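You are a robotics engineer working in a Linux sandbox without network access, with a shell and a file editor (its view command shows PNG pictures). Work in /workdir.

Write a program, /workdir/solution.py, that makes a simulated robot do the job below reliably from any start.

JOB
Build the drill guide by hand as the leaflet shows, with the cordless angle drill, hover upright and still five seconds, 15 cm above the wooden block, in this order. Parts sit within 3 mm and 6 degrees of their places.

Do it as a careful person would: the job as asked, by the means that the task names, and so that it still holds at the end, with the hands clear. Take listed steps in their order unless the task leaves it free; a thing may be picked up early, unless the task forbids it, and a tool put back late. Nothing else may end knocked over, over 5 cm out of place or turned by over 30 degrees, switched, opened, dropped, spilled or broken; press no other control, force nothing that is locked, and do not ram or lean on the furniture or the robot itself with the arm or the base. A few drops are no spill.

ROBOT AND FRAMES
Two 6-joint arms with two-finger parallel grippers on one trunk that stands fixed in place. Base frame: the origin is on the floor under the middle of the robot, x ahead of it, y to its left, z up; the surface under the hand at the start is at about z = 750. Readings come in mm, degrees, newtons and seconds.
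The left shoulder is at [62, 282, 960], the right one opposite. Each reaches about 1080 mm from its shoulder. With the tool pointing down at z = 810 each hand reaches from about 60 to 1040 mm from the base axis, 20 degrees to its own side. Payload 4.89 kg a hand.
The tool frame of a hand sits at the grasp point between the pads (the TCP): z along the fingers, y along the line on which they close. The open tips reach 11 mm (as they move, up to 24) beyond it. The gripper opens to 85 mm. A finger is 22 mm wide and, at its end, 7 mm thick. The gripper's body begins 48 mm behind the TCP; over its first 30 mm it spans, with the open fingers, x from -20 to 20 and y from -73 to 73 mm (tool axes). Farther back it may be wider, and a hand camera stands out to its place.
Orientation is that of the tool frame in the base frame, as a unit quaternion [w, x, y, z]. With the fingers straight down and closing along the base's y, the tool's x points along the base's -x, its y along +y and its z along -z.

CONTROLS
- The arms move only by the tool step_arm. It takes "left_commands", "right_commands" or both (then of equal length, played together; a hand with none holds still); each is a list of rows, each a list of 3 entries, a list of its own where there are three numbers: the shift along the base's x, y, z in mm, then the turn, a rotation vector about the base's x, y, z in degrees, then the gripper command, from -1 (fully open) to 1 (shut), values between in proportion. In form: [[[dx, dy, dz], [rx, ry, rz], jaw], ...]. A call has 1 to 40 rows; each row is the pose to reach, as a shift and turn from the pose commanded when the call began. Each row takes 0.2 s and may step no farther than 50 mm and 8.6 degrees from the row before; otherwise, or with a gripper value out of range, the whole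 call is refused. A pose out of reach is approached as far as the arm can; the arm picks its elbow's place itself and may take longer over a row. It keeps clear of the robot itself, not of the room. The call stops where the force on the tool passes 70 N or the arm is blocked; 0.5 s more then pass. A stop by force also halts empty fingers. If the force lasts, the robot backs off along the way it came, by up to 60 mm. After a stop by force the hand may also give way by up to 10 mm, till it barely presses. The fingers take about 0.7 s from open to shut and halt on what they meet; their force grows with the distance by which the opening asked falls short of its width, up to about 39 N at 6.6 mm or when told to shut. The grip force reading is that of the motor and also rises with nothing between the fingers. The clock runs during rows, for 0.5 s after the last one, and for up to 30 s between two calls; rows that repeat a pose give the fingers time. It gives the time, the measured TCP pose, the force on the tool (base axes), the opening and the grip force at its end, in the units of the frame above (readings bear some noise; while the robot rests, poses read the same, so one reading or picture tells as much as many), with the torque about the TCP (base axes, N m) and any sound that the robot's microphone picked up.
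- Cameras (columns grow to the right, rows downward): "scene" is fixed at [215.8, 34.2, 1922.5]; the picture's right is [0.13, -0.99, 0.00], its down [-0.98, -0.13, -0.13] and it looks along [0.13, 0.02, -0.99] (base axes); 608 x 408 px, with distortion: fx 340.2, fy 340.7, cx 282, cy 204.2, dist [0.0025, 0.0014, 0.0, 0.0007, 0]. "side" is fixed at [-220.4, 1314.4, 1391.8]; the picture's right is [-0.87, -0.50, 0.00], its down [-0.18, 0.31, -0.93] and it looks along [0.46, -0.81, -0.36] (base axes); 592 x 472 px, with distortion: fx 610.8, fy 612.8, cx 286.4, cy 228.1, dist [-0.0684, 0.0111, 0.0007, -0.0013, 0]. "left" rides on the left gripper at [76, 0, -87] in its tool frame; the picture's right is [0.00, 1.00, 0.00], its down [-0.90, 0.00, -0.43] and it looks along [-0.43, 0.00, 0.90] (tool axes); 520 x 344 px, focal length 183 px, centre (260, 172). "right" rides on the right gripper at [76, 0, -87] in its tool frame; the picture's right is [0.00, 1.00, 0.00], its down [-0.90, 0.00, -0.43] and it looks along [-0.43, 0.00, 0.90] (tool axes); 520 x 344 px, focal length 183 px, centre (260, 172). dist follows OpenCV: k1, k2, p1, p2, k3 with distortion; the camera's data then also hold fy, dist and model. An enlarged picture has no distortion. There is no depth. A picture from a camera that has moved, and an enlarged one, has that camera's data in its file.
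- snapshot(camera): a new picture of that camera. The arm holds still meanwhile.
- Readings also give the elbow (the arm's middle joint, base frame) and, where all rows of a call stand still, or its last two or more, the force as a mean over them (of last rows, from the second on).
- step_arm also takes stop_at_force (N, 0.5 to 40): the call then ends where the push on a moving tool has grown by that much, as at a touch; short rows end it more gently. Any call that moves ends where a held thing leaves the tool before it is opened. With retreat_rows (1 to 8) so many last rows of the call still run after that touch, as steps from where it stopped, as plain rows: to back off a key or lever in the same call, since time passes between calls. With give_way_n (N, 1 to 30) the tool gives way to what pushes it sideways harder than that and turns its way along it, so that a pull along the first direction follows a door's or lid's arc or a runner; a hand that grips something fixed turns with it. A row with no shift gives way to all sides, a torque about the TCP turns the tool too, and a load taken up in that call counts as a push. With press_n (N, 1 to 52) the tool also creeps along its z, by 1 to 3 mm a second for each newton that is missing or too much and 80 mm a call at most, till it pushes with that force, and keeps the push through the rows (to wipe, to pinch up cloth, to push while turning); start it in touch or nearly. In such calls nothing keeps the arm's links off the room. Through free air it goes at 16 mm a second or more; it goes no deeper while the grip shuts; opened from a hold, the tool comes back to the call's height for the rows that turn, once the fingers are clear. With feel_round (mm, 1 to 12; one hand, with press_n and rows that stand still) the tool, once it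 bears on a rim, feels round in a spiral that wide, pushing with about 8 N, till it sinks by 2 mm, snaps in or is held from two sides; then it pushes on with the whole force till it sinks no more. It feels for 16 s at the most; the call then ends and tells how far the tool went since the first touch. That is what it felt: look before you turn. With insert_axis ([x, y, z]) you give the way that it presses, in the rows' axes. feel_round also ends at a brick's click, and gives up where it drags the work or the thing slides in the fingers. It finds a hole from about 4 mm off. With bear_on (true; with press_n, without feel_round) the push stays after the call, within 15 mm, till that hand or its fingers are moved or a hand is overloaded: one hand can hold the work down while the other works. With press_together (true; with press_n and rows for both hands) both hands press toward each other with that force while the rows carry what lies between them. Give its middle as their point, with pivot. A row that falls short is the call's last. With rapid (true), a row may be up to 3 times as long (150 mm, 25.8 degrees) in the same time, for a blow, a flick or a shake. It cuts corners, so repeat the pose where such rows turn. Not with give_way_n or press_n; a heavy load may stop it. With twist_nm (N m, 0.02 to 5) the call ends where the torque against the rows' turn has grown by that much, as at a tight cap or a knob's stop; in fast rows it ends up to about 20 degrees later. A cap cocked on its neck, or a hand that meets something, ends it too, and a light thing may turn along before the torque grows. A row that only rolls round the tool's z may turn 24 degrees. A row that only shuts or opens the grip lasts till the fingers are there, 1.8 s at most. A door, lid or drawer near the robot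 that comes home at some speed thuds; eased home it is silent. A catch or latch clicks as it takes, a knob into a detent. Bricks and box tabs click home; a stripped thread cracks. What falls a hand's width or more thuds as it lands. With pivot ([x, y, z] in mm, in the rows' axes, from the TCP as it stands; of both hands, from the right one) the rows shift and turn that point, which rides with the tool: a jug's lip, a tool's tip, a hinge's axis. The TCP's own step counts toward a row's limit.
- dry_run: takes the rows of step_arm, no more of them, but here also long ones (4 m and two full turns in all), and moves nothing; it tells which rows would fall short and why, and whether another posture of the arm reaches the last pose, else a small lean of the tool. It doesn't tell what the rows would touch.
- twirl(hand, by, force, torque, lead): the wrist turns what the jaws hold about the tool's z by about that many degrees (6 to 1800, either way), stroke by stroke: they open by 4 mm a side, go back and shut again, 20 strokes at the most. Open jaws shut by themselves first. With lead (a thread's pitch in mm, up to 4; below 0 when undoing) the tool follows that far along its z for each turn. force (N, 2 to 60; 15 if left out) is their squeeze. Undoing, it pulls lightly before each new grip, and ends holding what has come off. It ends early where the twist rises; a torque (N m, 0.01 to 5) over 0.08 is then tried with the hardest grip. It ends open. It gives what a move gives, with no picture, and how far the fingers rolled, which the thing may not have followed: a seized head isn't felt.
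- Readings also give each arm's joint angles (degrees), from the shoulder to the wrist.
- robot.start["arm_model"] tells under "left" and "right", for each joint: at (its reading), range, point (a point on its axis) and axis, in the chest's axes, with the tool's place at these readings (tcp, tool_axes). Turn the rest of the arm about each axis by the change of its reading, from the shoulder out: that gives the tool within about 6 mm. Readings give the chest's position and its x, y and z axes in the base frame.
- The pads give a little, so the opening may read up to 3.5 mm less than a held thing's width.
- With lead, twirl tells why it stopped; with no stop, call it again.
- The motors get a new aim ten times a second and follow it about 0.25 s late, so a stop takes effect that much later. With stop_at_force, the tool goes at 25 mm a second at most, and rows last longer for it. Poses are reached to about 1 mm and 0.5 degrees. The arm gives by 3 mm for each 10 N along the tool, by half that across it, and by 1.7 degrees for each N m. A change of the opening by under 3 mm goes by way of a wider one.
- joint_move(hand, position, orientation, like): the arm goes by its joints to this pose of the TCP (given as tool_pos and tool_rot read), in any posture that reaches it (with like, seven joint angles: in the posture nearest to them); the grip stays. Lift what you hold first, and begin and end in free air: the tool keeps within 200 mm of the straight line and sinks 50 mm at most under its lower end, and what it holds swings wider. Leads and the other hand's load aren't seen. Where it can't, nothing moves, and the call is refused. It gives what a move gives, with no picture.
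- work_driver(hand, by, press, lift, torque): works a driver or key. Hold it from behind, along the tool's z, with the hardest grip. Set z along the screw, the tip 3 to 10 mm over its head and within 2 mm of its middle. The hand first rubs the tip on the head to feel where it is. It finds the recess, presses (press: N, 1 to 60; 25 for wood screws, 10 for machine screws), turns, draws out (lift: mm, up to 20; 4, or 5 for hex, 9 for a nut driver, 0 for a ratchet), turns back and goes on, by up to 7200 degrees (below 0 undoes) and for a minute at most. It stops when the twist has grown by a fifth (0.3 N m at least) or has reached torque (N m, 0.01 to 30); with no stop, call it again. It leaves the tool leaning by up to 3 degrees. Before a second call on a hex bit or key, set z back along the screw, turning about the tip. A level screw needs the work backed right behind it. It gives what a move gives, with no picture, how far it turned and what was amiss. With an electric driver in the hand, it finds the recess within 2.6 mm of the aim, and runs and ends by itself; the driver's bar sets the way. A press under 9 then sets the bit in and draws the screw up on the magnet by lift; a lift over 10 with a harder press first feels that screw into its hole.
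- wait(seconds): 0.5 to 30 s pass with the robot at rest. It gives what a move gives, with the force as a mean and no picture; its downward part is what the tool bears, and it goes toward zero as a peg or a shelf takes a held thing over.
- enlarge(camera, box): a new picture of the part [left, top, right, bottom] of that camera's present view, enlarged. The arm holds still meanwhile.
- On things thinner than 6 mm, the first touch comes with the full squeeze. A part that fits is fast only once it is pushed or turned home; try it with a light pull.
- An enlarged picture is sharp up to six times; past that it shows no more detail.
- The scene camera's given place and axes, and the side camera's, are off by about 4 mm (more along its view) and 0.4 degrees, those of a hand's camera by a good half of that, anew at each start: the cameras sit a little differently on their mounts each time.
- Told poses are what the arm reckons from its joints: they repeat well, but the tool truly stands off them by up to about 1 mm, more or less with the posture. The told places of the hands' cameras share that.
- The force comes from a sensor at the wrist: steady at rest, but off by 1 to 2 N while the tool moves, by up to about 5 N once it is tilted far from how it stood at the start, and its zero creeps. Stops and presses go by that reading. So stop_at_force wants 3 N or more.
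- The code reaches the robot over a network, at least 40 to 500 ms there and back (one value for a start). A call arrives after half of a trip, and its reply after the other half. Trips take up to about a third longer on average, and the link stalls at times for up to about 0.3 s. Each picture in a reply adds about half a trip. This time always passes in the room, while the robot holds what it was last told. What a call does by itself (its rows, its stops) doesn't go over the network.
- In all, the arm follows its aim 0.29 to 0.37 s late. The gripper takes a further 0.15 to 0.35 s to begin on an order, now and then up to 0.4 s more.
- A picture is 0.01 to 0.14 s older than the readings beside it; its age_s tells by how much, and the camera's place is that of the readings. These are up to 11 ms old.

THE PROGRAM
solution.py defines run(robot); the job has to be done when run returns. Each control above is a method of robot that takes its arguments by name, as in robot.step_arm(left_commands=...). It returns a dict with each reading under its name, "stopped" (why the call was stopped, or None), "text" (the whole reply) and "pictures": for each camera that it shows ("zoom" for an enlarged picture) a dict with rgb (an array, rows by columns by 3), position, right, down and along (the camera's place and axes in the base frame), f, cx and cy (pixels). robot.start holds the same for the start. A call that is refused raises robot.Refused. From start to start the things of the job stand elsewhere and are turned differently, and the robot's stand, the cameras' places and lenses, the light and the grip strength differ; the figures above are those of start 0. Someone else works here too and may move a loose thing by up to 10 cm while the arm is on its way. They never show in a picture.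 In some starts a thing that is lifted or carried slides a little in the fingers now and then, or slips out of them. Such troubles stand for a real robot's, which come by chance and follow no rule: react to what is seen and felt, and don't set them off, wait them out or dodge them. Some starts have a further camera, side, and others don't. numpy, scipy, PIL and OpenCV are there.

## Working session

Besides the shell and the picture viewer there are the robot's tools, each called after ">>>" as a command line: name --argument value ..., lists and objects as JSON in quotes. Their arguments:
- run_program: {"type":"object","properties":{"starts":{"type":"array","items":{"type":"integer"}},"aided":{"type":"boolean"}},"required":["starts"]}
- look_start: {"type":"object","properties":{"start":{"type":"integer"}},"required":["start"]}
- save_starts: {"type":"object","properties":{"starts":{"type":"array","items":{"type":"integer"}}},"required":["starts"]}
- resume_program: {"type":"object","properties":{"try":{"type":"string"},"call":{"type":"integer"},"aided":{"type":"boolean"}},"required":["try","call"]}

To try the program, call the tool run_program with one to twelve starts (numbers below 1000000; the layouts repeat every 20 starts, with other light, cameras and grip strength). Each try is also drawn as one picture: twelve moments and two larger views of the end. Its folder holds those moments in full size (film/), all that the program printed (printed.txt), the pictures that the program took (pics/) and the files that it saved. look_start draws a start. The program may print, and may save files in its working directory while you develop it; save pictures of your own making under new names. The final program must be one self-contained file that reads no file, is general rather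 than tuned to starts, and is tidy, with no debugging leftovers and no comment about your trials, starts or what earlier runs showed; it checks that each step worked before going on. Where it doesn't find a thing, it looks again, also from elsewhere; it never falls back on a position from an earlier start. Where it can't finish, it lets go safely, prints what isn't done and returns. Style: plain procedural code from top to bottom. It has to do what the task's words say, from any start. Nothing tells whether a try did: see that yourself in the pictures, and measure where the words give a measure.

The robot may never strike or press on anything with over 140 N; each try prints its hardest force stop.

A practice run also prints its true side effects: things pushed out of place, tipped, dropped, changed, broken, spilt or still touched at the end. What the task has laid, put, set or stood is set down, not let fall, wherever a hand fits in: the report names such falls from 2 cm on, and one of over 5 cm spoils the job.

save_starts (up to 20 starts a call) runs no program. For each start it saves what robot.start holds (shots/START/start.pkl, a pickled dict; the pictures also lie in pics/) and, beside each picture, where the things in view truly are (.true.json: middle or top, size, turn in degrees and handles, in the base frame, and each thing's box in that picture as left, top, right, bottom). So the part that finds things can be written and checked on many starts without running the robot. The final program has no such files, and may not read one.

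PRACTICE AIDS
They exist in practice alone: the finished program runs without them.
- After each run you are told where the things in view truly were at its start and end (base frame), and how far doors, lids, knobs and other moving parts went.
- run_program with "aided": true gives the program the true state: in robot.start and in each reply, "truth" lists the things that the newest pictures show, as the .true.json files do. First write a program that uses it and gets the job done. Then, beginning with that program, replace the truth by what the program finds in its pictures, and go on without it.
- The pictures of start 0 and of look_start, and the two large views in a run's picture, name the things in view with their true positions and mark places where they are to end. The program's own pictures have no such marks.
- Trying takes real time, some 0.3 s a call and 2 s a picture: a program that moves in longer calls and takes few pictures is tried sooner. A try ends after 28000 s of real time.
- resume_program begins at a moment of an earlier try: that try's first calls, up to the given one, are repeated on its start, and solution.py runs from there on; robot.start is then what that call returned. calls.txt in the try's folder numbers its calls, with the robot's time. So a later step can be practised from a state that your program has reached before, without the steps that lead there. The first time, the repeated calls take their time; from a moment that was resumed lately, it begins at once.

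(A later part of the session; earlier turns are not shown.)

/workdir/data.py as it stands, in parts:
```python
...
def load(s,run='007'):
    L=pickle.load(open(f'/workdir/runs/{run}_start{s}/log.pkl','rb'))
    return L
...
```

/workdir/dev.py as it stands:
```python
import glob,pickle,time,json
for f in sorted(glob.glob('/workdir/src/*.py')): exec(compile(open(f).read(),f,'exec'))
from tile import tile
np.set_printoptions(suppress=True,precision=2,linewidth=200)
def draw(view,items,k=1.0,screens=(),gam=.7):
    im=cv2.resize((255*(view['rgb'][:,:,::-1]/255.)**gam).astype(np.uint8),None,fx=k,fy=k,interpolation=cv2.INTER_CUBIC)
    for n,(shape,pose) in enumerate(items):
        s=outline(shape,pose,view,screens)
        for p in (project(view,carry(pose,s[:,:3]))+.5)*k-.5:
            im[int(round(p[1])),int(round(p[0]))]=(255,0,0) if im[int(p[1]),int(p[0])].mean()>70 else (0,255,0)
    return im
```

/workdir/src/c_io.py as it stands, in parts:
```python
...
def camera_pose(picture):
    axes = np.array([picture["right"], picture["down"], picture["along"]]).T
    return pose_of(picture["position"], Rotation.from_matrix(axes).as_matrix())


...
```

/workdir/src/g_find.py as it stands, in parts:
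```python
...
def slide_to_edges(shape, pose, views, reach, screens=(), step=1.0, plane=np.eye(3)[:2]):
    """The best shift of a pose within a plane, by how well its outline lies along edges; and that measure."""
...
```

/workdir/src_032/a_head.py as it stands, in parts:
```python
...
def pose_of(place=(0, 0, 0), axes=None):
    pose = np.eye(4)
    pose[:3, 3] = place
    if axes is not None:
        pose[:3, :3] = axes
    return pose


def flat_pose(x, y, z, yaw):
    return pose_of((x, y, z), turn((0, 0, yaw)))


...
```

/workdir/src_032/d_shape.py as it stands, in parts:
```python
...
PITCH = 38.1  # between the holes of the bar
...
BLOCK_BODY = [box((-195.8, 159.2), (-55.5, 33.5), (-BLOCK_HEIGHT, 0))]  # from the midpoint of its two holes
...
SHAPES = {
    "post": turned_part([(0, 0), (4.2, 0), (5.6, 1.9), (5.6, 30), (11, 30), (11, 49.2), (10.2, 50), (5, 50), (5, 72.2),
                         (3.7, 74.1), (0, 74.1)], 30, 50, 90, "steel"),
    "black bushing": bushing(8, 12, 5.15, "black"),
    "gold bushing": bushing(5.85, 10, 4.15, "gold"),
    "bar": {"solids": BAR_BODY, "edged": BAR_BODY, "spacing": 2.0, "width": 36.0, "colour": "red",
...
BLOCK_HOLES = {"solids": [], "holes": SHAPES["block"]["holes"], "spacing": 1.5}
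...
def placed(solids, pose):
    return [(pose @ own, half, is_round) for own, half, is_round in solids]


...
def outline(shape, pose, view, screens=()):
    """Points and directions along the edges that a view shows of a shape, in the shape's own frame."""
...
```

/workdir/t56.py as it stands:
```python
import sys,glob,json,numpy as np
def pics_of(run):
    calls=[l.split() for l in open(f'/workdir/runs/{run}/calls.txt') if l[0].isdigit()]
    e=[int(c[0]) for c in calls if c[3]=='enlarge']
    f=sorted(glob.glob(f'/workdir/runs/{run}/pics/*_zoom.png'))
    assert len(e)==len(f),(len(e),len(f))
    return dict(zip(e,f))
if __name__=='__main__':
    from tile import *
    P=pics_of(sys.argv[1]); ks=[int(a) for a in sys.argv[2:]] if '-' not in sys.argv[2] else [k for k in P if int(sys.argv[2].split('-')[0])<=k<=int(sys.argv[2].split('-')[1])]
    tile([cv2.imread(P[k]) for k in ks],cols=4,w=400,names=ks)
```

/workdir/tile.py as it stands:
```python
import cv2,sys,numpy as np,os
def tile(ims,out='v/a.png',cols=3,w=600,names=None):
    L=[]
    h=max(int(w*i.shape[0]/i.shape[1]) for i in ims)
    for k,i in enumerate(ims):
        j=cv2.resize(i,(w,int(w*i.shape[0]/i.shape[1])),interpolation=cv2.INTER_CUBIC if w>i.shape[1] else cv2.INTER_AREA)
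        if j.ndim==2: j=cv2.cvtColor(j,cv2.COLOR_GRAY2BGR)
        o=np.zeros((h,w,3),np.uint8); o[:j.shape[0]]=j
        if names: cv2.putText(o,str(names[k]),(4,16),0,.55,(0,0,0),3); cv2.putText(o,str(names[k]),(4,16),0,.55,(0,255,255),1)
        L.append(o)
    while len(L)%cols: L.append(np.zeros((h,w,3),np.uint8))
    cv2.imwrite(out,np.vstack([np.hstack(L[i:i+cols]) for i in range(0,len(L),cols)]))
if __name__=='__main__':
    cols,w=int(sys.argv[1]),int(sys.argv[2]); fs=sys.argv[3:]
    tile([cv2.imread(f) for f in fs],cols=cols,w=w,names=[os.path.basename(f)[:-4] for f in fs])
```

View /workdir/v/a.png

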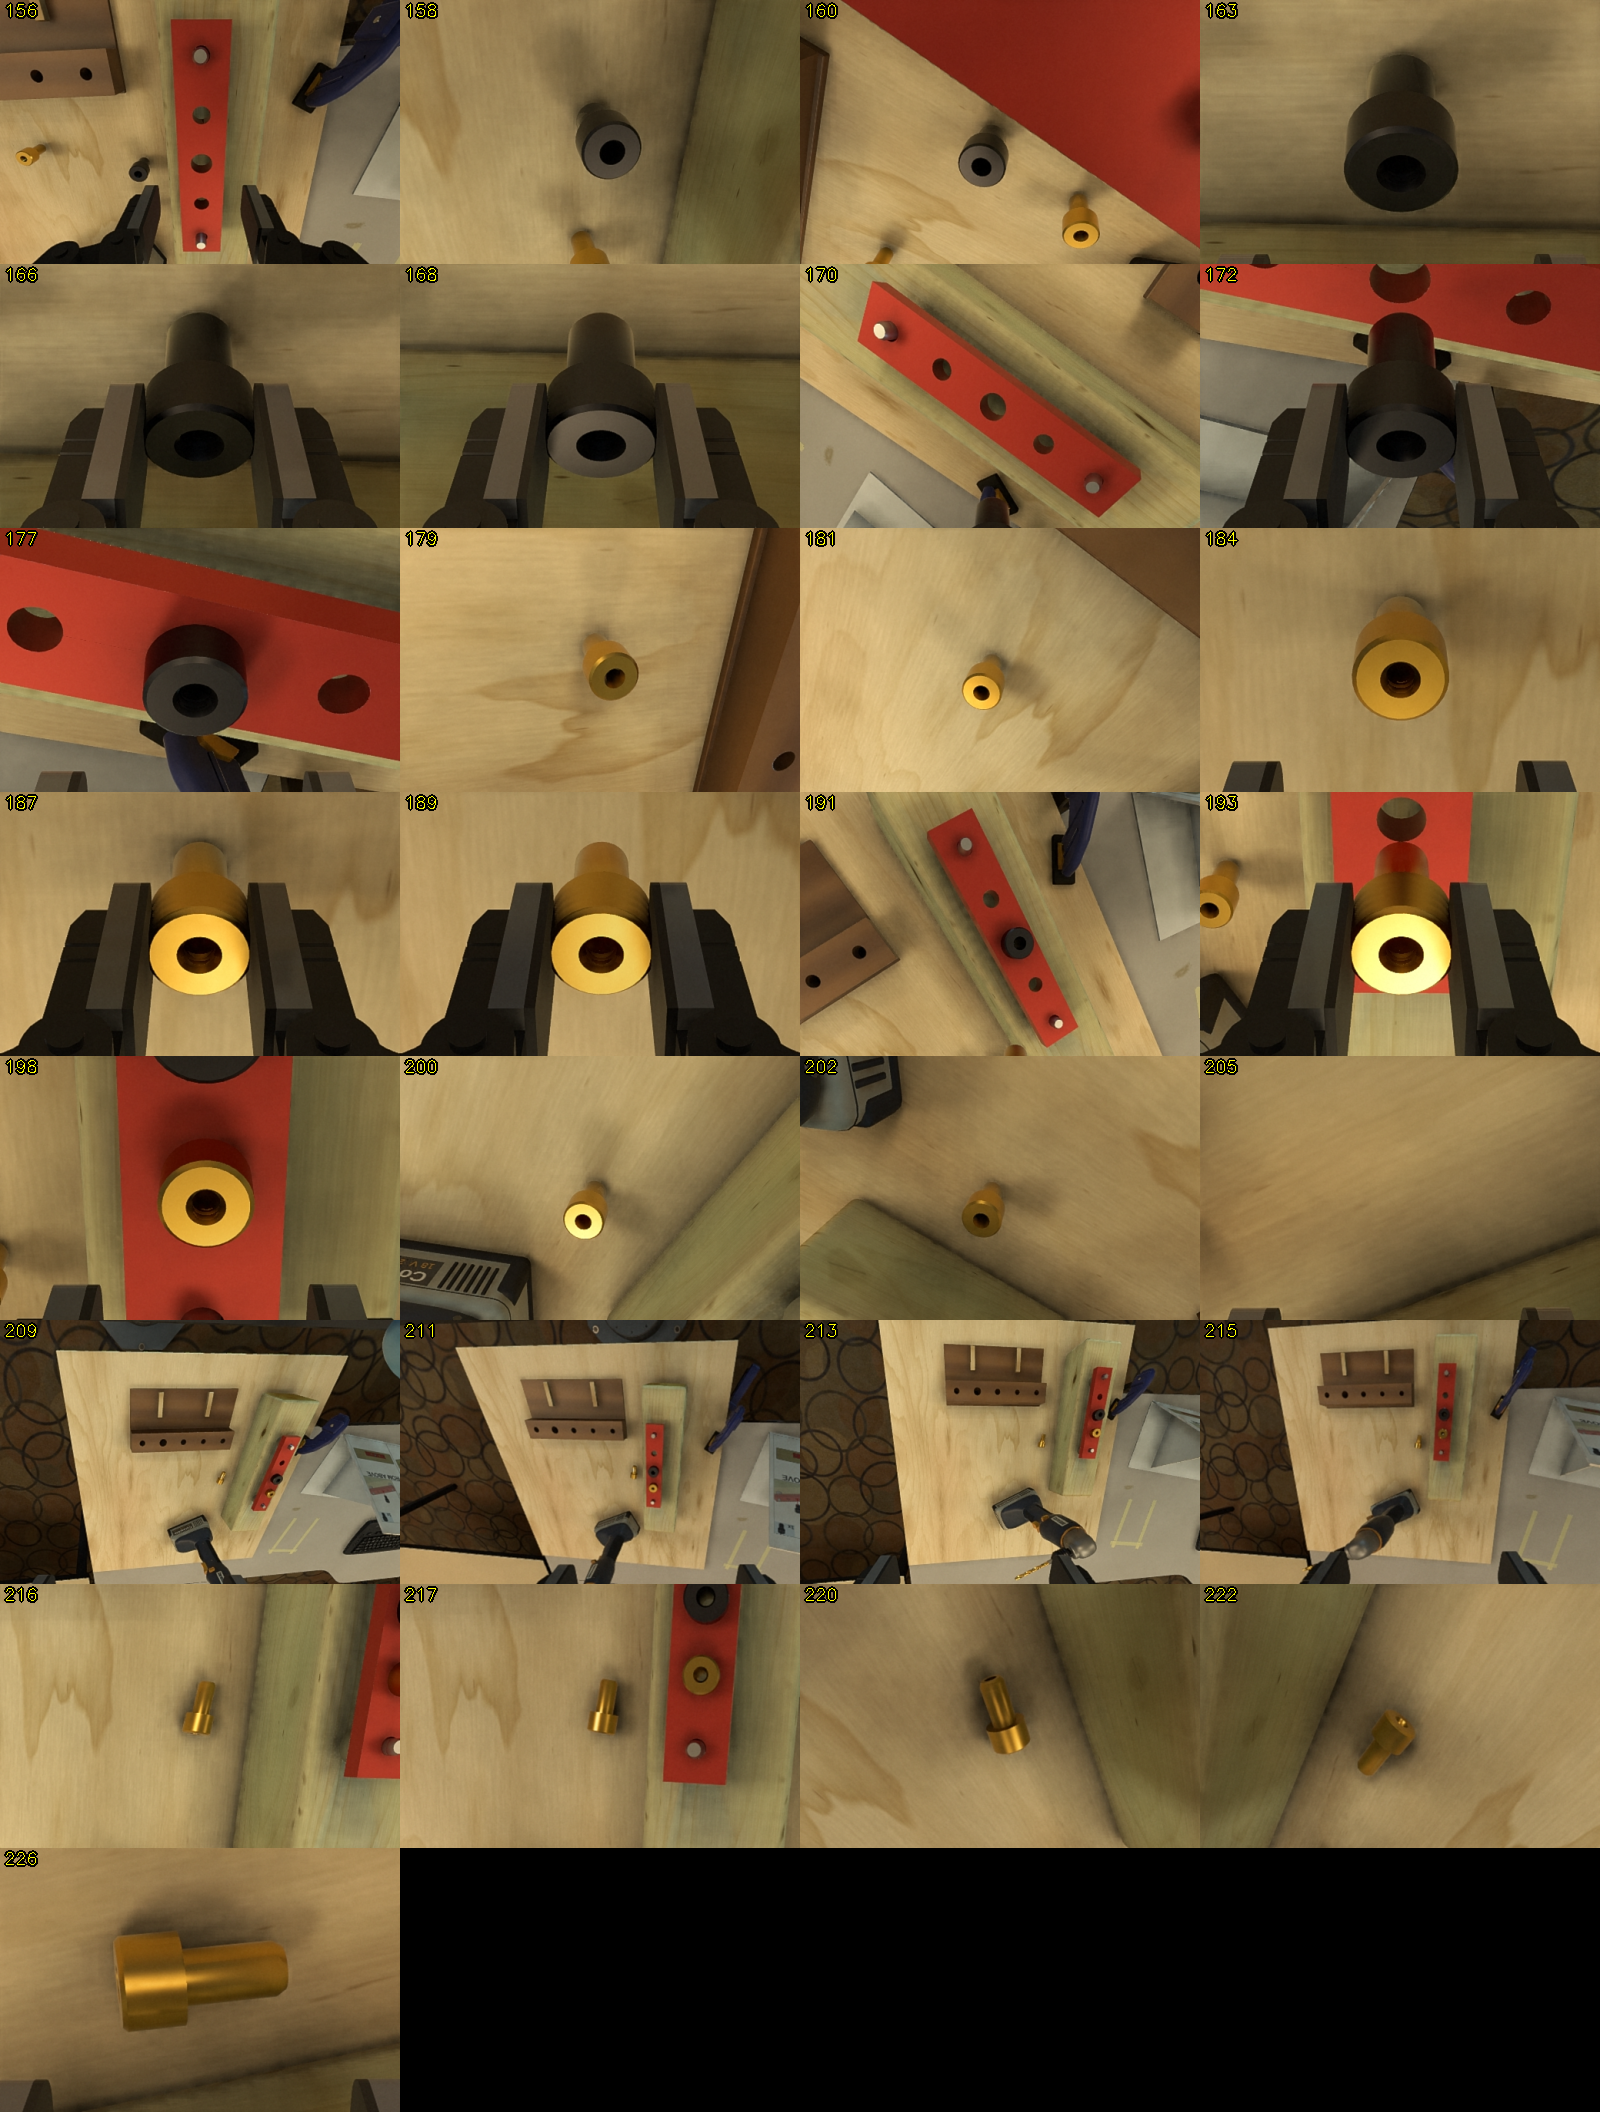

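```bash
cd /workdir && cat > probe.py <<'EOF'
def run(robot):
    print(robot.start["text"][:900])
    seen = {}
    for cam in ("scene", "left", "right"):
        for t in robot.snapshot(camera=cam).get("truth") or []:
            seen[t["name"], tuple(t["centre"])] = t
    for t in seen.values():
        if "angle drill" in t["name"] or "block" in t["name"] or "gold drill bush" in t["name"]:
            print(t["name"], t["centre"], t.get("yaw"), t.get("tilt"), t.get("foot_top_z"))
EOF
cp probe.py solution.py
```

```text
(no output)
```

>>> resume_program --try "033_start413" --call 228 --aided true

```text
start 413: the program ran to its end; ended at 635 s after 3 calls; force stops 1, the hardest at 70 N; side effects: guide bush0 is still touched; picture: runs/035_start413/film.png
truly, at the start (base frame, mm): guide post middle [382.0, -163.0, 799.0], turned 73.0 degrees; guide post middle [427.0, 12.0, 799.0], turned -45.0 degrees; guide bar middle [262.0, -35.0, 779.0], turned 95.0 degrees; gold drill bushing middle [560.0, 116.0, 779.0], turned -50.0 degrees; black drill bushing middle [494.0, 122.0, 779.0], turned 124.0 degrees; gold drill bushing middle [467.0, -12.0, 779.0], turned -173.0 degrees; cordless angle drill middle [678.0, 62.0, 956.0], turned -65.0 degrees; wooden block middle [455.0, 207.0, 806.0], turned -92.0 degrees; drill chuck middle [687.0, 44.0, 1074.0], turned to -0.0 degrees (shut 0.0, open 360.0); gold drill bit middle [705.0, 5.0, 1074.0], turned -34.0 degrees; drill direction switch middle [675.0, 70.0, 974.0], slid to -0.0 (shut -5.0, open 5.0); drill trigger middle [680.0, 58.0, 941.0], slid to -0.0 (shut 0.0, open 7.0); bar clamp middle [374.0, 355.0, 681.0], turned 152.0 degrees; two amp-hour battery pack middle [679.0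, 60.0, 798.0], turned -65.0 degrees; plywood sheet middle [532.0, 41.0, 756.0], turned 90.0 degrees
truly, at the end (base frame, mm): guide post middle [362.0, 205.0, 858.0], turned 103.0 degrees; guide post middle [514.0, 200.0, 858.0], turned 55.0 degrees; guide bar middle [438.0, 203.0, 878.0], turned -2.0 degrees; gold drill bushing middle [480.0, 134.0, 771.0], turned -95.0 degrees; black drill bushing middle [438.0, 203.0, 880.0], turned 137.0 degrees; gold drill bushing middle [476.0, 202.0, 880.0], turned -174.0 degrees; cordless angle drill middle [678.0, 62.0, 956.0], turned -65.0 degrees; wooden block middle [457.0, 214.0, 806.0], turned -92.0 degrees; plywood sheet middle [531.0, 41.0, 756.0], turned 90.0 degrees; guide parts board middle [335.0, -10.0, 781.0], turned -90.0 degrees; two amp-hour battery pack middle [679.0, 60.0, 798.0], turned -65.0 degrees; drill trigger middle [680.0, 58.0, 941.0], slid to -0.0 (shut 0.0, open 7.0); drill direction switch middle [675.0, 70.0, 974.0], slid to -0.0 (shut -5.0, open 5.0); bar clamp middle [374.0, 355.0, 681.0], turned 152.0 degrees; sliding clamp jaw middle [347.0, 369.0, 676.0], slid to 41.7 (shut 0.0, open 135.0); drill chuck middle [687.0, 44.0, 1074.0], turned to 0.0 degrees (shut 0.0, open 360.0)
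truly, parts that move: drill chuck turns from 0 (shut) to 360 (open) degrees: -0 at the start, -0 to -0 on the way, 0 at the end; drill direction switch slides from -5 (shut) to 5 (open) mm: -0 at the start, -0 to -0 on the way, -0 at the end; drill trigger slides from 0 (shut) to 7 (open) mm: -0 at the start, -0 to -0 on the way, -0 at the end; sliding clamp jaw slides from 0 (shut) to 135 (open) mm: 41.7 at the start, 41.6 to 41.7 on the way, 41.7 at the end
time: 633.7
left_tool_pos: [492.5, 122.8, 796.6]
left_tool_rot: [0.047, -0.631, 0.759, 0.152]
left_force: [0.9, -0.7, 11.4]
left_mean force: [0.41, -0.78, 5.98]
left_torque: [0.22, 0.0, -0.07]
left_grip_width: 14.5
left_gripper_force: 43.9
left_joint angles: [25.4, 28.8, 0.0, 107.2, 122.3, 102.1, 106.3]
left_elbow: [242.0, 326.2, 1332.1]
right_tool_pos: [420.0, -500.1, 1242.4]
right_tool_rot: [-0.001, -0.001, 0.982, 0.19]
right_force: [0.0, 1.8, 1.1]
right_mean force: [-0.01, 1.62, 1.1]
right_torque: [-0.25, 0.0, -0.01]
right_grip_width: 85.3
right_gripper_force: 0.1
right_joint angles: [-44.9, -12.7, 0.0, 84.9, 56.2, 74.8, -47.1]
right_elbow: [-0.8, -349.0, 1374.7]
left joints allow a turn about the tool's z of: [280.0, -70.0]
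chest position: [-0.1, -0.1, 959.8]
chest axes: [[1.0, 0.0, 0.0002], [0.0, 1.0, 0.0001], [-0.0002, -0.0001, 1.0]]
stops so far: 1, the hardest at 70 N
gold drill bushing [480.0, 134.0, 771.0] -95.0 81 [754.0, 787.0]
gold drill bushing [476.0, 202.0, 880.0] -174.0 0 [863.0, 898.0]
cordless angle drill [678.0, 62.0, 956.0] -65.0 0 [818.0, 1093.0]
wooden block [457.0, 214.0, 806.0] -92.0 0 [762.0, 851.0]
```

>>> resume_program --try "033_start413" --call 163 --aided true

```text
start 413: the program ran to its end; ended at 453 s after 3 calls; force stops 1, the hardest at 70 N; side effects: none; picture: runs/036_start413/film.png
truly, at the start (base frame, mm): guide post middle [382.0, -163.0, 799.0], turned 73.0 degrees; guide post middle [427.0, 12.0, 799.0], turned -45.0 degrees; guide bar middle [262.0, -35.0, 779.0], turned 95.0 degrees; gold drill bushing middle [560.0, 116.0, 779.0], turned -50.0 degrees; black drill bushing middle [494.0, 122.0, 779.0], turned 124.0 degrees; gold drill bushing middle [467.0, -12.0, 779.0], turned -173.0 degrees; cordless angle drill middle [678.0, 62.0, 956.0], turned -65.0 degrees; wooden block middle [455.0, 207.0, 806.0], turned -92.0 degrees; drill chuck middle [687.0, 44.0, 1074.0], turned to -0.0 degrees (shut 0.0, open 360.0); gold drill bit middle [705.0, 5.0, 1074.0], turned -34.0 degrees; drill direction switch middle [675.0, 70.0, 974.0], slid to -0.0 (shut -5.0, open 5.0); drill trigger middle [680.0, 58.0, 941.0], slid to -0.0 (shut 0.0, open 7.0); bar clamp middle [374.0, 355.0, 681.0], turned 152.0 degrees; two amp-hour battery pack middle [679.0, 60.0, 798.0], turned -65.0 degrees; plywood sheet middle [532.0, 41.0, 756.0], turned 90.0 degrees
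truly, at the end (base frame, mm): guide post middle [362.0, 205.0, 858.0], turned 103.0 degrees; guide post middle [514.0, 199.0, 858.0], turned 55.0 degrees; guide bar middle [438.0, 203.0, 878.0], turned -2.0 degrees; gold drill bushing middle [560.0, 116.0, 779.0], turned -50.0 degrees; black drill bushing middle [494.0, 122.0, 779.0], turned 125.0 degrees; gold drill bushing middle [467.0, -12.0, 779.0], turned -173.0 degrees; cordless angle drill middle [678.0, 62.0, 956.0], turned -65.0 degrees; wooden block middle [457.0, 214.0, 806.0], turned -92.0 degrees; plywood sheet middle [531.0, 41.0, 756.0], turned 90.0 degrees; guide parts board middle [335.0, -10.0, 781.0], turned -90.0 degrees; two amp-hour battery pack middle [679.0, 60.0, 798.0], turned -65.0 degrees; drill trigger middle [680.0, 58.0, 941.0], slid to -0.0 (shut 0.0, open 7.0); drill direction switch middle [675.0, 70.0, 974.0], slid to -0.0 (shut -5.0, open 5.0); drill chuck middle [687.0, 44.0, 1074.0], turned to 0.0 degrees (shut 0.0, open 360.0); bar clamp middle [374.0, 355.0, 681.0], turned 152.0 degrees; gold drill bit middle [705.0, 5.0, 1074.0], turned -35.0 degrees
truly, parts that move: drill chuck turns from 0 (shut) to 360 (open) degrees: -0 at the start, -0 to -0 on the way, 0 at the end; drill direction switch slides from -5 (shut) to 5 (open) mm: -0 at the start, -0 to -0 on the way, -0 at the end; drill trigger slides from 0 (shut) to 7 (open) mm: -0 at the start, -0 to -0 on the way, -0 at the end; sliding clamp jaw slides from 0 (shut) to 135 (open) mm: 41.7 at the start, 41.7 to 41.7 on the way, 41.7 at the end
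5.99 times; it has an f, cx and cy of its own
gold drill bushing [560.0, 116.0, 779.0] -50.0 0 [762.0, 797.0]
gold drill bushing [467.0, -12.0, 779.0] -173.0 0 [762.0, 797.0]
cordless angle drill [678.0, 62.0, 956.0] -65.0 0 [818.0, 1093.0]
wooden block [457.0, 214.0, 806.0] -92.0 0 [762.0, 851.0]
```

>>> resume_program --try "033_start413" --call 159 --aided true

```text
start 413: the program ran to its end; ended at 440 s after 3 calls; force stops 1, the hardest at 70 N; side effects: none; picture: runs/037_start413/film.png
truly, at the start (base frame, mm): guide post middle [382.0, -163.0, 799.0], turned 73.0 degrees; guide post middle [427.0, 12.0, 799.0], turned -45.0 degrees; guide bar middle [262.0, -35.0, 779.0], turned 95.0 degrees; gold drill bushing middle [560.0, 116.0, 779.0], turned -50.0 degrees; black drill bushing middle [494.0, 122.0, 779.0], turned 124.0 degrees; gold drill bushing middle [467.0, -12.0, 779.0], turned -173.0 degrees; cordless angle drill middle [678.0, 62.0, 956.0], turned -65.0 degrees; wooden block middle [455.0, 207.0, 806.0], turned -92.0 degrees; drill chuck middle [687.0, 44.0, 1074.0], turned to -0.0 degrees (shut 0.0, open 360.0); gold drill bit middle [705.0, 5.0, 1074.0], turned -34.0 degrees; drill direction switch middle [675.0, 70.0, 974.0], slid to -0.0 (shut -5.0, open 5.0); drill trigger middle [680.0, 58.0, 941.0], slid to -0.0 (shut 0.0, open 7.0); bar clamp middle [374.0, 355.0, 681.0], turned 152.0 degrees; two amp-hour battery pack middle [679.0, 60.0, 798.0], turned -65.0 degrees; plywood sheet middle [532.0, 41.0, 756.0], turned 90.0 degrees
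truly, at the end (base frame, mm): guide post middle [362.0, 205.0, 858.0], turned 103.0 degrees; guide post middle [514.0, 199.0, 858.0], turned 55.0 degrees; guide bar middle [438.0, 203.0, 878.0], turned -2.0 degrees; gold drill bushing middle [560.0, 116.0, 779.0], turned -50.0 degrees; black drill bushing middle [494.0, 122.0, 779.0], turned 125.0 degrees; gold drill bushing middle [467.0, -12.0, 779.0], turned -173.0 degrees; cordless angle drill middle [678.0, 62.0, 956.0], turned -65.0 degrees; wooden block middle [457.0, 214.0, 806.0], turned -92.0 degrees; plywood sheet middle [531.0, 41.0, 756.0], turned 90.0 degrees; drill trigger middle [680.0, 58.0, 941.0], slid to -0.0 (shut 0.0, open 7.0); two amp-hour battery pack middle [679.0, 60.0, 798.0], turned -65.0 degrees; drill direction switch middle [675.0, 70.0, 974.0], slid to -0.0 (shut -5.0, open 5.0); guide parts board middle [335.0, -10.0, 781.0], turned -90.0 degrees; drill chuck middle [687.0, 44.0, 1074.0], turned to 0.0 degrees (shut 0.0, open 360.0); gold drill bit middle [705.0, 5.0, 1074.0], turned -35.0 degrees; bar clamp middle [374.0, 355.0, 681.0], turned 152.0 degrees
truly, parts that move: drill chuck turns from 0 (shut) to 360 (open) degrees: -0 at the start, -0 to -0 on the way, 0 at the end; drill direction switch slides from -5 (shut) to 5 (open) mm: -0 at the start, -0 to -0 on the way, -0 at the end; drill trigger slides from 0 (shut) to 7 (open) mm: -0 at the start, -0 to -0 on the way, -0 at the end; sliding clamp jaw slides from 0 (shut) to 135 (open) mm: 41.7 at the start, 41.7 to 41.7 on the way, 41.7 at the end
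time: 439.0
left_tool_pos: [420.2, 498.5, 1242.2]
left_tool_rot: [-0.002, 0.001, 0.982, -0.191]
left_force: [-0.7, -0.3, 0.8]
left_torque: [0.05, -0.07, 0.07]
left_grip_width: 84.8
left_gripper_force: 0.0
left_joint angles: [-44.7, -12.7, 0.0, 84.9, 56.2, 74.8, -47.0]
left_elbow: [-2.0, 349.0, 1375.1]
right_tool_pos: [518.6, 109.9, 874.7]
right_tool_rot: [0.088, 0.491, 0.853, -0.151]
right_force: [0.4, 0.0, 0.3]
right_torque: [0.0, 0.05, -0.02]
right_grip_width: 47.7
right_gripper_force: 0.1
right_joint angles: [43.1, 43.3, 0.0, 68.1, 97.4, 104.6, 104.9]
right_elbow: [268.1, -215.0, 1269.1]
right joints allow a turn about the tool's z of: [70.0, -280.0]
chest position: [0.1, -0.0, 959.8]
chest axes: [[1.0, 0.0, 0.0], [0.0, 1.0, 0.0], [0.0, 0.0, 1.0]]
stops so far: 1, the hardest at 70 N
gold drill bushing [560.0, 116.0, 779.0] -50.0 0 [762.0, 797.0]
gold drill bushing [467.0, -12.0, 779.0] -173.0 0 [762.0, 797.0]
cordless angle drill [678.0, 62.0, 956.0] -65.0 0 [818.0, 1093.0]
wooden block [457.0, 214.0, 806.0] -92.0 0 [762.0, 851.0]
```

```bash
cd /workdir && sed -n 1,100p runs/033_start413/calls.txt | awk '{printf "%s:%s:%s ", $1,$2,substr($4,1,1)}'; cat > t65.py <<'EOF'
from dev import *
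from t56 import pics_of
P=pics_of('033_start413')
old=flat_pose(455,207,851,-182)@pose_of((18.3,11,0)); 
for k,f in P.items():
    if k>160: break
    c=json.load(open(f.replace('.png','.json')))
    view={'rgb':cv2.imread(f)[:,:,::-1].copy(),'f':c['f'],'centre':np.array([c['cx'],c['cy']])-.5,'pose':camera_pose(c),'screens':[]}
    n=len(outline(SHAPES['block'],old,view))
    if n>100:
        p,m=slide_to_edges(SHAPES['block'],old,[view],16)
        print(k,n,(p-old)[:2,3],round(m,2),np.round(c['position']),end=' | ')
EOF
python t65.py
```

```text
1:3.9:s 2:4.2:e 3:7.4:s 4:7.7:e 5:11.3:s 6:11.6:e 7:15.1:s 8:15.4:e 9:35.1:s 10:42.8:s 11:43.1:e 12:47.1:s 13:47.4:e 14:50.6:s 15:50.9:e 16:55.0:s 17:55.3:e 18:61.7:s 19:62.0:e 20:65.2:s 21:65.5:e 22:68.9:s 23:69.2:e 24:75.6:s 25:83.2:s 26:83.5:e 27:86.9:s 28:87.2:e 29:93.4:s 30:93.7:e 31:97.1:s 32:97.4:e 33:103.8:s 34:104.1:e 35:107.5:s 36:107.9:e 37:112.1:s 38:112.4:e 39:119.3:s 40:119.6:e 41:124.3:s 42:124.6:e 43:127.8:s 44:128.1:e 45:131.6:s 46:131.9:e 47:148.8:e 48:149.2:e 49:151.0:e 50:151.5:e 51:152.7:e 52:153.1:e 53:154.9:e 54:155.4:e 55:156.6:e 56:157.1:e 57:166.8:s 58:172.2:s 59:172.5:e 60:176.6:s 61:176.9:e 62:181.9:s 63:184.7:s 64:185.0:e 65:188.9:s 66:192.1:s 67:192.3:e 68:195.3:s 69:195.6:e 70:201.4:s 71:201.7:e 72:204.7:s 73:205.0:e 74:207.1:s 75:211.3:s 76:213.5:s 77:215.9:s 78:216.2:e 79:223.6:s 80:223.9:e 81:228.4:s 82:228.7:e 83:233.1:s 84:241.1:s 85:241.4:e 86:245.3:s 87:248.5:s 88:248.8:e 89:251.8:s 90:252.1:e 91:258.5:s 92:258.8:e 93:261.6:s 94:261.9:e 95:264.4:s 96:268.3:s 97:271.5:s 98:273.9:s 99:274.1:e 100:280.0:s 2 315 [-2. -3.] 0.68 [ 235. -240. 1356.] | 4 227 [ 1. -1.] 0.77 [ 234.  240. 1355.] | 6 250 [-2. -3.] 0.7 [ 556. -193. 1387.] | 8 143 [-2. -1.] 0.83 [ 556.  193. 1387.] | 11 145 [-6. -2.] 0.63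 [ 373.   87. 1020.] | 19 127 [2. 0.] 0.51 [ 329.  131. 1020.] | 26 153 [-3.  1.] 0.77 [ 413.  160. 1057.] | 32 151 [ 3. -1.] 0.63 [ 409.  138. 1052.] | 34 141 [-3.  1.] 0.71 [ 437.  163. 1059.] | 40 315 [ 1. -1.] 0.8 [ 252.  281. 1361.] | 42 315 [-1. -2.] 0.7 [ 186. -200. 1355.] | 44 176 [ 2. -1.] 0.82 [ 508.  232. 1386.] | 46 281 [ 0. -2.] 0.69 [ 508. -152. 1386.] | 109 181 [ 9. 11.] 0.31 [ 212. -115.  872.] | 111 229 [-6.  2.] 0.14 [ 212. -114.  917.] | 113 157 [-6.  1.] 0.56 [ 516.   79. 1182.] | 115 148 [ 8. -1.] 0.55 [ 359.  182. 1033.] | 122 315 [3. 5.] 0.76 [ 250.  374. 1362.] | 124 315 [1. 4.] 0.65 [ 184. -108. 1355.] | 126 281 [4. 6.] 0.77 [ 540.  325. 1389.] | 128 258 [-4.  5.] 0.63 [ 540.  -60. 1329.] | 132 128 [2. 6.] 0.52 [ 540.  325. 1389.] | 137 135 [3. 5.] 0.54 [ 473.  121. 1088.] | 139 108 [-1.  6.] 0.76 [ 308.  181. 1134.] | 145 119 [16. 14.] 0.52 [362. 203. 984.] | 147 145 [16.  5.] 0.75 [ 363.  203. 1028.] | 149 189 [5. 5.] 0.51 [ 430.  136. 1074.] | 151 145 [16.  4.] 0.75 [ 361.  205. 1028.] | 156 104 [0. 7.] 0.59 [ 360.  205. 1038.] | 
```

```bash
cd /workdir && cat >> t65.py <<'EOF'
print()
for k in (71,92,113,149):
    f=P[k]; c=json.load(open(f.replace('.png','.json')))
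    view={'rgb':cv2.imread(f)[:,:,::-1].copy(),'f':c['f'],'centre':np.array([c['cx'],c['cy']])-.5,'pose':camera_pose(c),'screens':[]}
    if k<100:
        p,m=slide_to_edges(BLOCK_HOLES,old,[view],16); print(k,(p-old)[:2,3],round(m,2))
    else:
        for s in (-2,2):
            g=old@pose_of((s*PITCH,0,-30)); p,m=slide_to_edges(SHAPES['post'],g,[view],16,placed(BLOCK_BODY,old)); print(k,s,(p-g)[:2,3],round(m,2))
EOF
python t65.py | tail -n 6; python t56.py 033_start413 59-103
```

```text
71 [ 2. -1.] 0.93
92 [-2.  0.] 0.54
113 -2 [1. 0.] 0.52
113 2 [0. 1.] 0.65
149 -2 [2. 5.] 0.69
149 2 [2. 5.] 0.64
```

>>> resume_program --try "033_start413" --call 118

```text
start 413: the program ran to its end; ended at 333 s after 3 calls; force stops 0; side effects: guide bar is still touched; picture: runs/038_start413/film.png
truly, at the start (base frame, mm): guide post middle [382.0, -163.0, 799.0], turned 73.0 degrees; guide post middle [427.0, 12.0, 799.0], turned -45.0 degrees; guide bar middle [262.0, -35.0, 779.0], turned 95.0 degrees; gold drill bushing middle [560.0, 116.0, 779.0], turned -50.0 degrees; black drill bushing middle [494.0, 122.0, 779.0], turned 124.0 degrees; gold drill bushing middle [467.0, -12.0, 779.0], turned -173.0 degrees; cordless angle drill middle [678.0, 62.0, 956.0], turned -65.0 degrees; wooden block middle [455.0, 207.0, 806.0], turned -92.0 degrees; drill chuck middle [687.0, 44.0, 1074.0], turned to -0.0 degrees (shut 0.0, open 360.0); gold drill bit middle [705.0, 5.0, 1074.0], turned -34.0 degrees; drill direction switch middle [675.0, 70.0, 974.0], slid to -0.0 (shut -5.0, open 5.0); drill trigger middle [680.0, 58.0, 941.0], slid to -0.0 (shut 0.0, open 7.0); bar clamp middle [374.0, 355.0, 681.0], turned 152.0 degrees; two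 amp-hour battery pack middle [679.0, 60.0, 798.0], turned -65.0 degrees; plywood sheet middle [532.0, 41.0, 756.0], turned 90.0 degrees
truly, at the end (base frame, mm): guide post middle [362.0, 206.0, 858.0], turned 103.0 degrees; guide post middle [514.0, 200.0, 858.0], turned 55.0 degrees; guide bar middle [439.0, 204.0, 878.0], turned -2.0 degrees; gold drill bushing middle [560.0, 116.0, 779.0], turned -50.0 degrees; black drill bushing middle [494.0, 122.0, 779.0], turned 125.0 degrees; gold drill bushing middle [467.0, -12.0, 779.0], turned -173.0 degrees; cordless angle drill middle [678.0, 62.0, 956.0], turned -65.0 degrees; wooden block middle [457.0, 214.0, 806.0], turned -92.0 degrees; bar clamp middle [374.0, 355.0, 681.0], turned 152.0 degrees; plywood sheet middle [531.0, 41.0, 756.0], turned 90.0 degrees; guide parts board middle [335.0, -10.0, 781.0], turned -90.0 degrees; drill direction switch middle [675.0, 70.0, 974.0], slid to -0.0 (shut -5.0, open 5.0); drill trigger middle [680.0, 58.0, 941.0], slid to -0.0 (shut 0.0, open 7.0); two amp-hour battery pack middle [679.0, 60.0, 798.0], turned -65.0 degrees; sliding clamp jaw middle [347.0, 369.0, 676.0], slid to 41.7 (shut 0.0, open 135.0); drill chuck middle [687.0, 44.0, 1074.0], turned to 0.0 degrees (shut 0.0, open 360.0)
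truly, parts that move: drill chuck turns from 0 (shut) to 360 (open) degrees: -0 at the start, -0 to -0 on the way, 0 at the end; drill direction switch slides from -5 (shut) to 5 (open) mm: -0 at the start, -0 to -0 on the way, -0 at the end; drill trigger slides from 0 (shut) to 7 (open) mm: -0 at the start, -0 to -0 on the way, -0 at the end; sliding clamp jaw slides from 0 (shut) to 135 (open) mm: 41.7 at the start, 41.6 to 41.7 on the way, 41.7 at the end
time: 330.9
left_tool_pos: [437.7, 188.6, 908.0]
left_tool_rot: [0.004, 0.021, 0.997, 0.073]
left_force: [-3.2, -9.5, 11.3]
left_mean force: [1.21, 0.85, 3.08]
left_torque: [-0.4, 0.08, 0.0]
left_grip_width: 16.0
left_gripper_force: 17.8
left_joint angles: [18.4, 3.3, 0.0, 123.2, 124.5, 98.1, 16.2]
left_elbow: [81.0, 406.2, 1384.1]
right_tool_pos: [420.0, -500.6, 1241.6]
right_tool_rot: [-0.002, 0.0, 0.982, 0.191]
right_force: [-0.1, 1.1, 1.2]
right_mean force: [-0.44, 1.11, 1.26]
right_torque: [-0.15, 0.0, -0.02]
right_grip_width: 85.3
right_gripper_force: 0.1
right_joint angles: [-44.9, -12.7, 0.0, 85.0, 56.2, 74.8, -47.1]
right_elbow: [-0.8, -349.0, 1374.7]
left joints allow a turn about the tool's z of: [190.0, -160.0]
the left tool went since the first touch: [0.9, -2.1, -11.3]
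chest position: [-0.1, -0.4, 959.8]
chest axes: [[1.0, -0.0001, 0.0002], [0.0001, 1.0, 0.0004], [-0.0002,
```

```bash
cd /workdir && sed -i 's/print(robot.start\["text"\]\[:900\])/print([l for l in robot.start["text"].splitlines() if not any(w in l for w in ("joint", "elbow", "chest"))])/; s/"gold drill bush" in t\["name"\]/"guide bar" in t["name"]/' probe.py && cp probe.py solution.py
```

```text
(no output)
```

>>> resume_program --try "033_start413" --call 117 --aided true

```text
start 413: the program ran to its end; ended at 327 s after 3 calls; force stops 0; side effects: guide bar is still touched; picture: runs/039_start413/film.png
truly, at the start (base frame, mm): guide post middle [382.0, -163.0, 799.0], turned 73.0 degrees; guide post middle [427.0, 12.0, 799.0], turned -45.0 degrees; guide bar middle [262.0, -35.0, 779.0], turned 95.0 degrees; gold drill bushing middle [560.0, 116.0, 779.0], turned -50.0 degrees; black drill bushing middle [494.0, 122.0, 779.0], turned 124.0 degrees; gold drill bushing middle [467.0, -12.0, 779.0], turned -173.0 degrees; cordless angle drill middle [678.0, 62.0, 956.0], turned -65.0 degrees; wooden block middle [455.0, 207.0, 806.0], turned -92.0 degrees; drill chuck middle [687.0, 44.0, 1074.0], turned to -0.0 degrees (shut 0.0, open 360.0); gold drill bit middle [705.0, 5.0, 1074.0], turned -34.0 degrees; drill direction switch middle [675.0, 70.0, 974.0], slid to -0.0 (shut -5.0, open 5.0); drill trigger middle [680.0, 58.0, 941.0], slid to -0.0 (shut 0.0, open 7.0); bar clamp middle [374.0, 355.0, 681.0], turned 152.0 degrees; two amp-hour battery pack middle [679.0, 60.0, 798.0], turned -65.0 degrees; plywood sheet middle [532.0, 41.0, 756.0], turned 90.0 degrees
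truly, at the end (base frame, mm): guide post middle [360.0, 198.0, 858.0], turned 101.0 degrees; guide post middle [512.0, 193.0, 858.0], turned 43.0 degrees; guide bar middle [436.0, 194.0, 894.0], turned -1.0 degrees; gold drill bushing middle [560.0, 116.0, 779.0], turned -50.0 degrees; black drill bushing middle [494.0, 122.0, 779.0], turned 125.0 degrees; gold drill bushing middle [467.0, -12.0, 779.0], turned -173.0 degrees; cordless angle drill middle [678.0, 62.0, 956.0], turned -65.0 degrees; wooden block middle [455.0, 207.0, 806.0], turned -92.0 degrees; bar clamp middle [374.0, 355.0, 681.0], turned 152.0 degrees; plywood sheet middle [531.0, 41.0, 756.0], turned 90.0 degrees; guide parts board middle [335.0, -10.0, 781.0], turned -90.0 degrees; drill direction switch middle [675.0, 70.0, 974.0], slid to -0.0 (shut -5.0, open 5.0); drill trigger middle [680.0, 58.0, 941.0], slid to -0.0 (shut 0.0, open 7.0); two amp-hour battery pack middle [679.0, 60.0, 798.0], turned -65.0 degrees; sliding clamp jaw middle [347.0, 369.0, 676.0], slid to 41.7 (shut 0.0, open 135.0); drill chuck middle [687.0, 44.0, 1074.0], turned to 0.0 degrees (shut 0.0, open 360.0)
truly, parts that move: drill chuck turns from 0 (shut) to 360 (open) degrees: -0 at the start, -0 to -0 on the way, 0 at the end; drill direction switch slides from -5 (shut) to 5 (open) mm: -0 at the start, -0 to -0 on the way, -0 at the end; drill trigger slides from 0 (shut) to 7 (open) mm: -0 at the start, -0 to -0 on the way, -0 at the end; sliding clamp jaw slides from 0 (shut) to 135 (open) mm: 41.7 at the start, 41.7 to 41.7 on the way, 41.7 at the end
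['time: 325.3', 'left_tool_pos: [436.9, 190.8, 919.4]', 'left_tool_rot: [0.009, 0.021, 0.997, 0.073]', 'left_force: [2.7, 0.0, -2.1]', 'left_torque: [0.02, -0.05, -0.01]', 'left_grip_width: 36.3', 'left_gripper_force: 44.0', 'right_tool_pos: [420.3, -499.9, 1241.7]', 'right_tool_rot: [-0.002, 0.0, 0.982, 0.191]', 'right_force: [-0.3, 0.6, 0.8]', 'right_torque: [-0.07, -0.04, -0.03]', 'right_grip_width: 85.3', 'right_gripper_force: 0.1', "stopped in row 8 (left hand): the force on the tool changed by as much as was asked; the commanded pose now lies on the row's line, as far along as the tool got"]
guide bar [436.0, 194.0, 894.0] -1.0 6 [877.0, 911.0]
cordless angle drill [678.0, 62.0, 956.0] -65.0 0 [818.0, 1093.0]
wooden block [455.0, 207.0, 806.0] -92.0 0 [762.0, 851.0]
```

>>> resume_program --try "033_start413" --call 119 --aided true

```text
start 413: the program ran to its end; ended at 333 s after 3 calls; force stops 1, the hardest at 70 N; side effects: guide bar is still touched; picture: runs/040_start413/film.png
truly, at the start (base frame, mm): guide post middle [382.0, -163.0, 799.0], turned 73.0 degrees; guide post middle [427.0, 12.0, 799.0], turned -45.0 degrees; guide bar middle [262.0, -35.0, 779.0], turned 95.0 degrees; gold drill bushing middle [560.0, 116.0, 779.0], turned -50.0 degrees; black drill bushing middle [494.0, 122.0, 779.0], turned 124.0 degrees; gold drill bushing middle [467.0, -12.0, 779.0], turned -173.0 degrees; cordless angle drill middle [678.0, 62.0, 956.0], turned -65.0 degrees; wooden block middle [455.0, 207.0, 806.0], turned -92.0 degrees; drill chuck middle [687.0, 44.0, 1074.0], turned to -0.0 degrees (shut 0.0, open 360.0); gold drill bit middle [705.0, 5.0, 1074.0], turned -34.0 degrees; drill direction switch middle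 [675.0, 70.0, 974.0], slid to -0.0 (shut -5.0, open 5.0); drill trigger middle [680.0, 58.0, 941.0], slid to -0.0 (shut 0.0, open 7.0); bar clamp middle [374.0, 355.0, 681.0], turned 152.0 degrees; two amp-hour battery pack middle [679.0, 60.0, 798.0], turned -65.0 degrees; plywood sheet middle [532.0, 41.0, 756.0], turned 90.0 degrees
truly, at the end (base frame, mm): guide post middle [362.0, 206.0, 858.0], turned 103.0 degrees; guide post middle [514.0, 200.0, 858.0], turned 55.0 degrees; guide bar middle [439.0, 204.0, 878.0], turned -2.0 degrees; gold drill bushing middle [560.0, 116.0, 779.0], turned -50.0 degrees; black drill bushing middle [494.0, 122.0, 779.0], turned 125.0 degrees; gold drill bushing middle [467.0, -12.0, 779.0], turned -173.0 degrees; cordless angle drill middle [678.0, 62.0, 956.0], turned -65.0 degrees; wooden block middle [457.0, 214.0, 806.0], turned -92.0 degrees; bar clamp middle [374.0, 355.0, 681.0], turned 152.0 degrees; plywood sheet middle [531.0, 41.0, 756.0], turned 90.0 degrees; guide parts board middle [335.0, -10.0, 781.0], turned -90.0 degrees; drill direction switch middle [675.0, 70.0, 974.0], slid to -0.0 (shut -5.0, open 5.0); drill trigger middle [680.0, 58.0, 941.0], slid to -0.0 (shut 0.0, open 7.0); two amp-hour battery pack middle [679.0, 60.0, 798.0], turned -65.0 degrees; sliding clamp jaw middle [347.0, 369.0, 676.0], slid to 41.7 (shut 0.0, open 135.0); drill chuck middle [687.0, 44.0, 1074.0], turned to 0.0 degrees (shut 0.0, open 360.0)
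truly, parts that move: drill chuck turns from 0 (shut) to 360 (open) degrees: -0 at the start, -0 to -0 on the way, 0 at the end; drill direction switch slides from -5 (shut) to 5 (open) mm: -0 at the start, -0 to -0 on the way, -0 at the end; drill trigger slides from 0 (shut) to 7 (open) mm: -0 at the start, -0 to -0 on the way, -0 at the end; sliding clamp jaw slides from 0 (shut) to 135 (open) mm: 41.7 at the start, 41.7 to 41.7 on the way, 41.7 at the end
['time: 331.9', 'left_tool_pos: [437.6, 190.6, 908.7]', 'left_tool_rot: [0.003, 0.021, 0.997, 0.072]', 'left_force: [0.4, 2.0, 0.8]', 'left_torque: [-0.03, 0.1, 0.01]', 'left_grip_width: 0.0', 'left_gripper_force: 32.0', 'right_tool_pos: [420.1, -499.8, 1241.8]', 'right_tool_rot: [-0.002, 0.0, 0.982, 0.191]', 'right_force: [0.0, 0.6, 1.6]', 'right_torque: [-0.11, 0.01, -0.02]', 'right_grip_width: 85.3', 'right_gripper_force: 0.1', 'stops so far: 1, the hardest at 70 N', 'stopped in row 1 (left hand): the force on the tool passed its limit at 70 N (the readings are from after the stop); the commanded pose is now the measured one']
guide bar [439.0, 204.0, 878.0] -2.0 0 [871.0, 885.0]
cordless angle drill [678.0, 62.0, 956.0] -65.0 0 [818.0, 1093.0]
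wooden block [457.0, 214.0, 806.0] -92.0 0 [762.0, 851.0]
```

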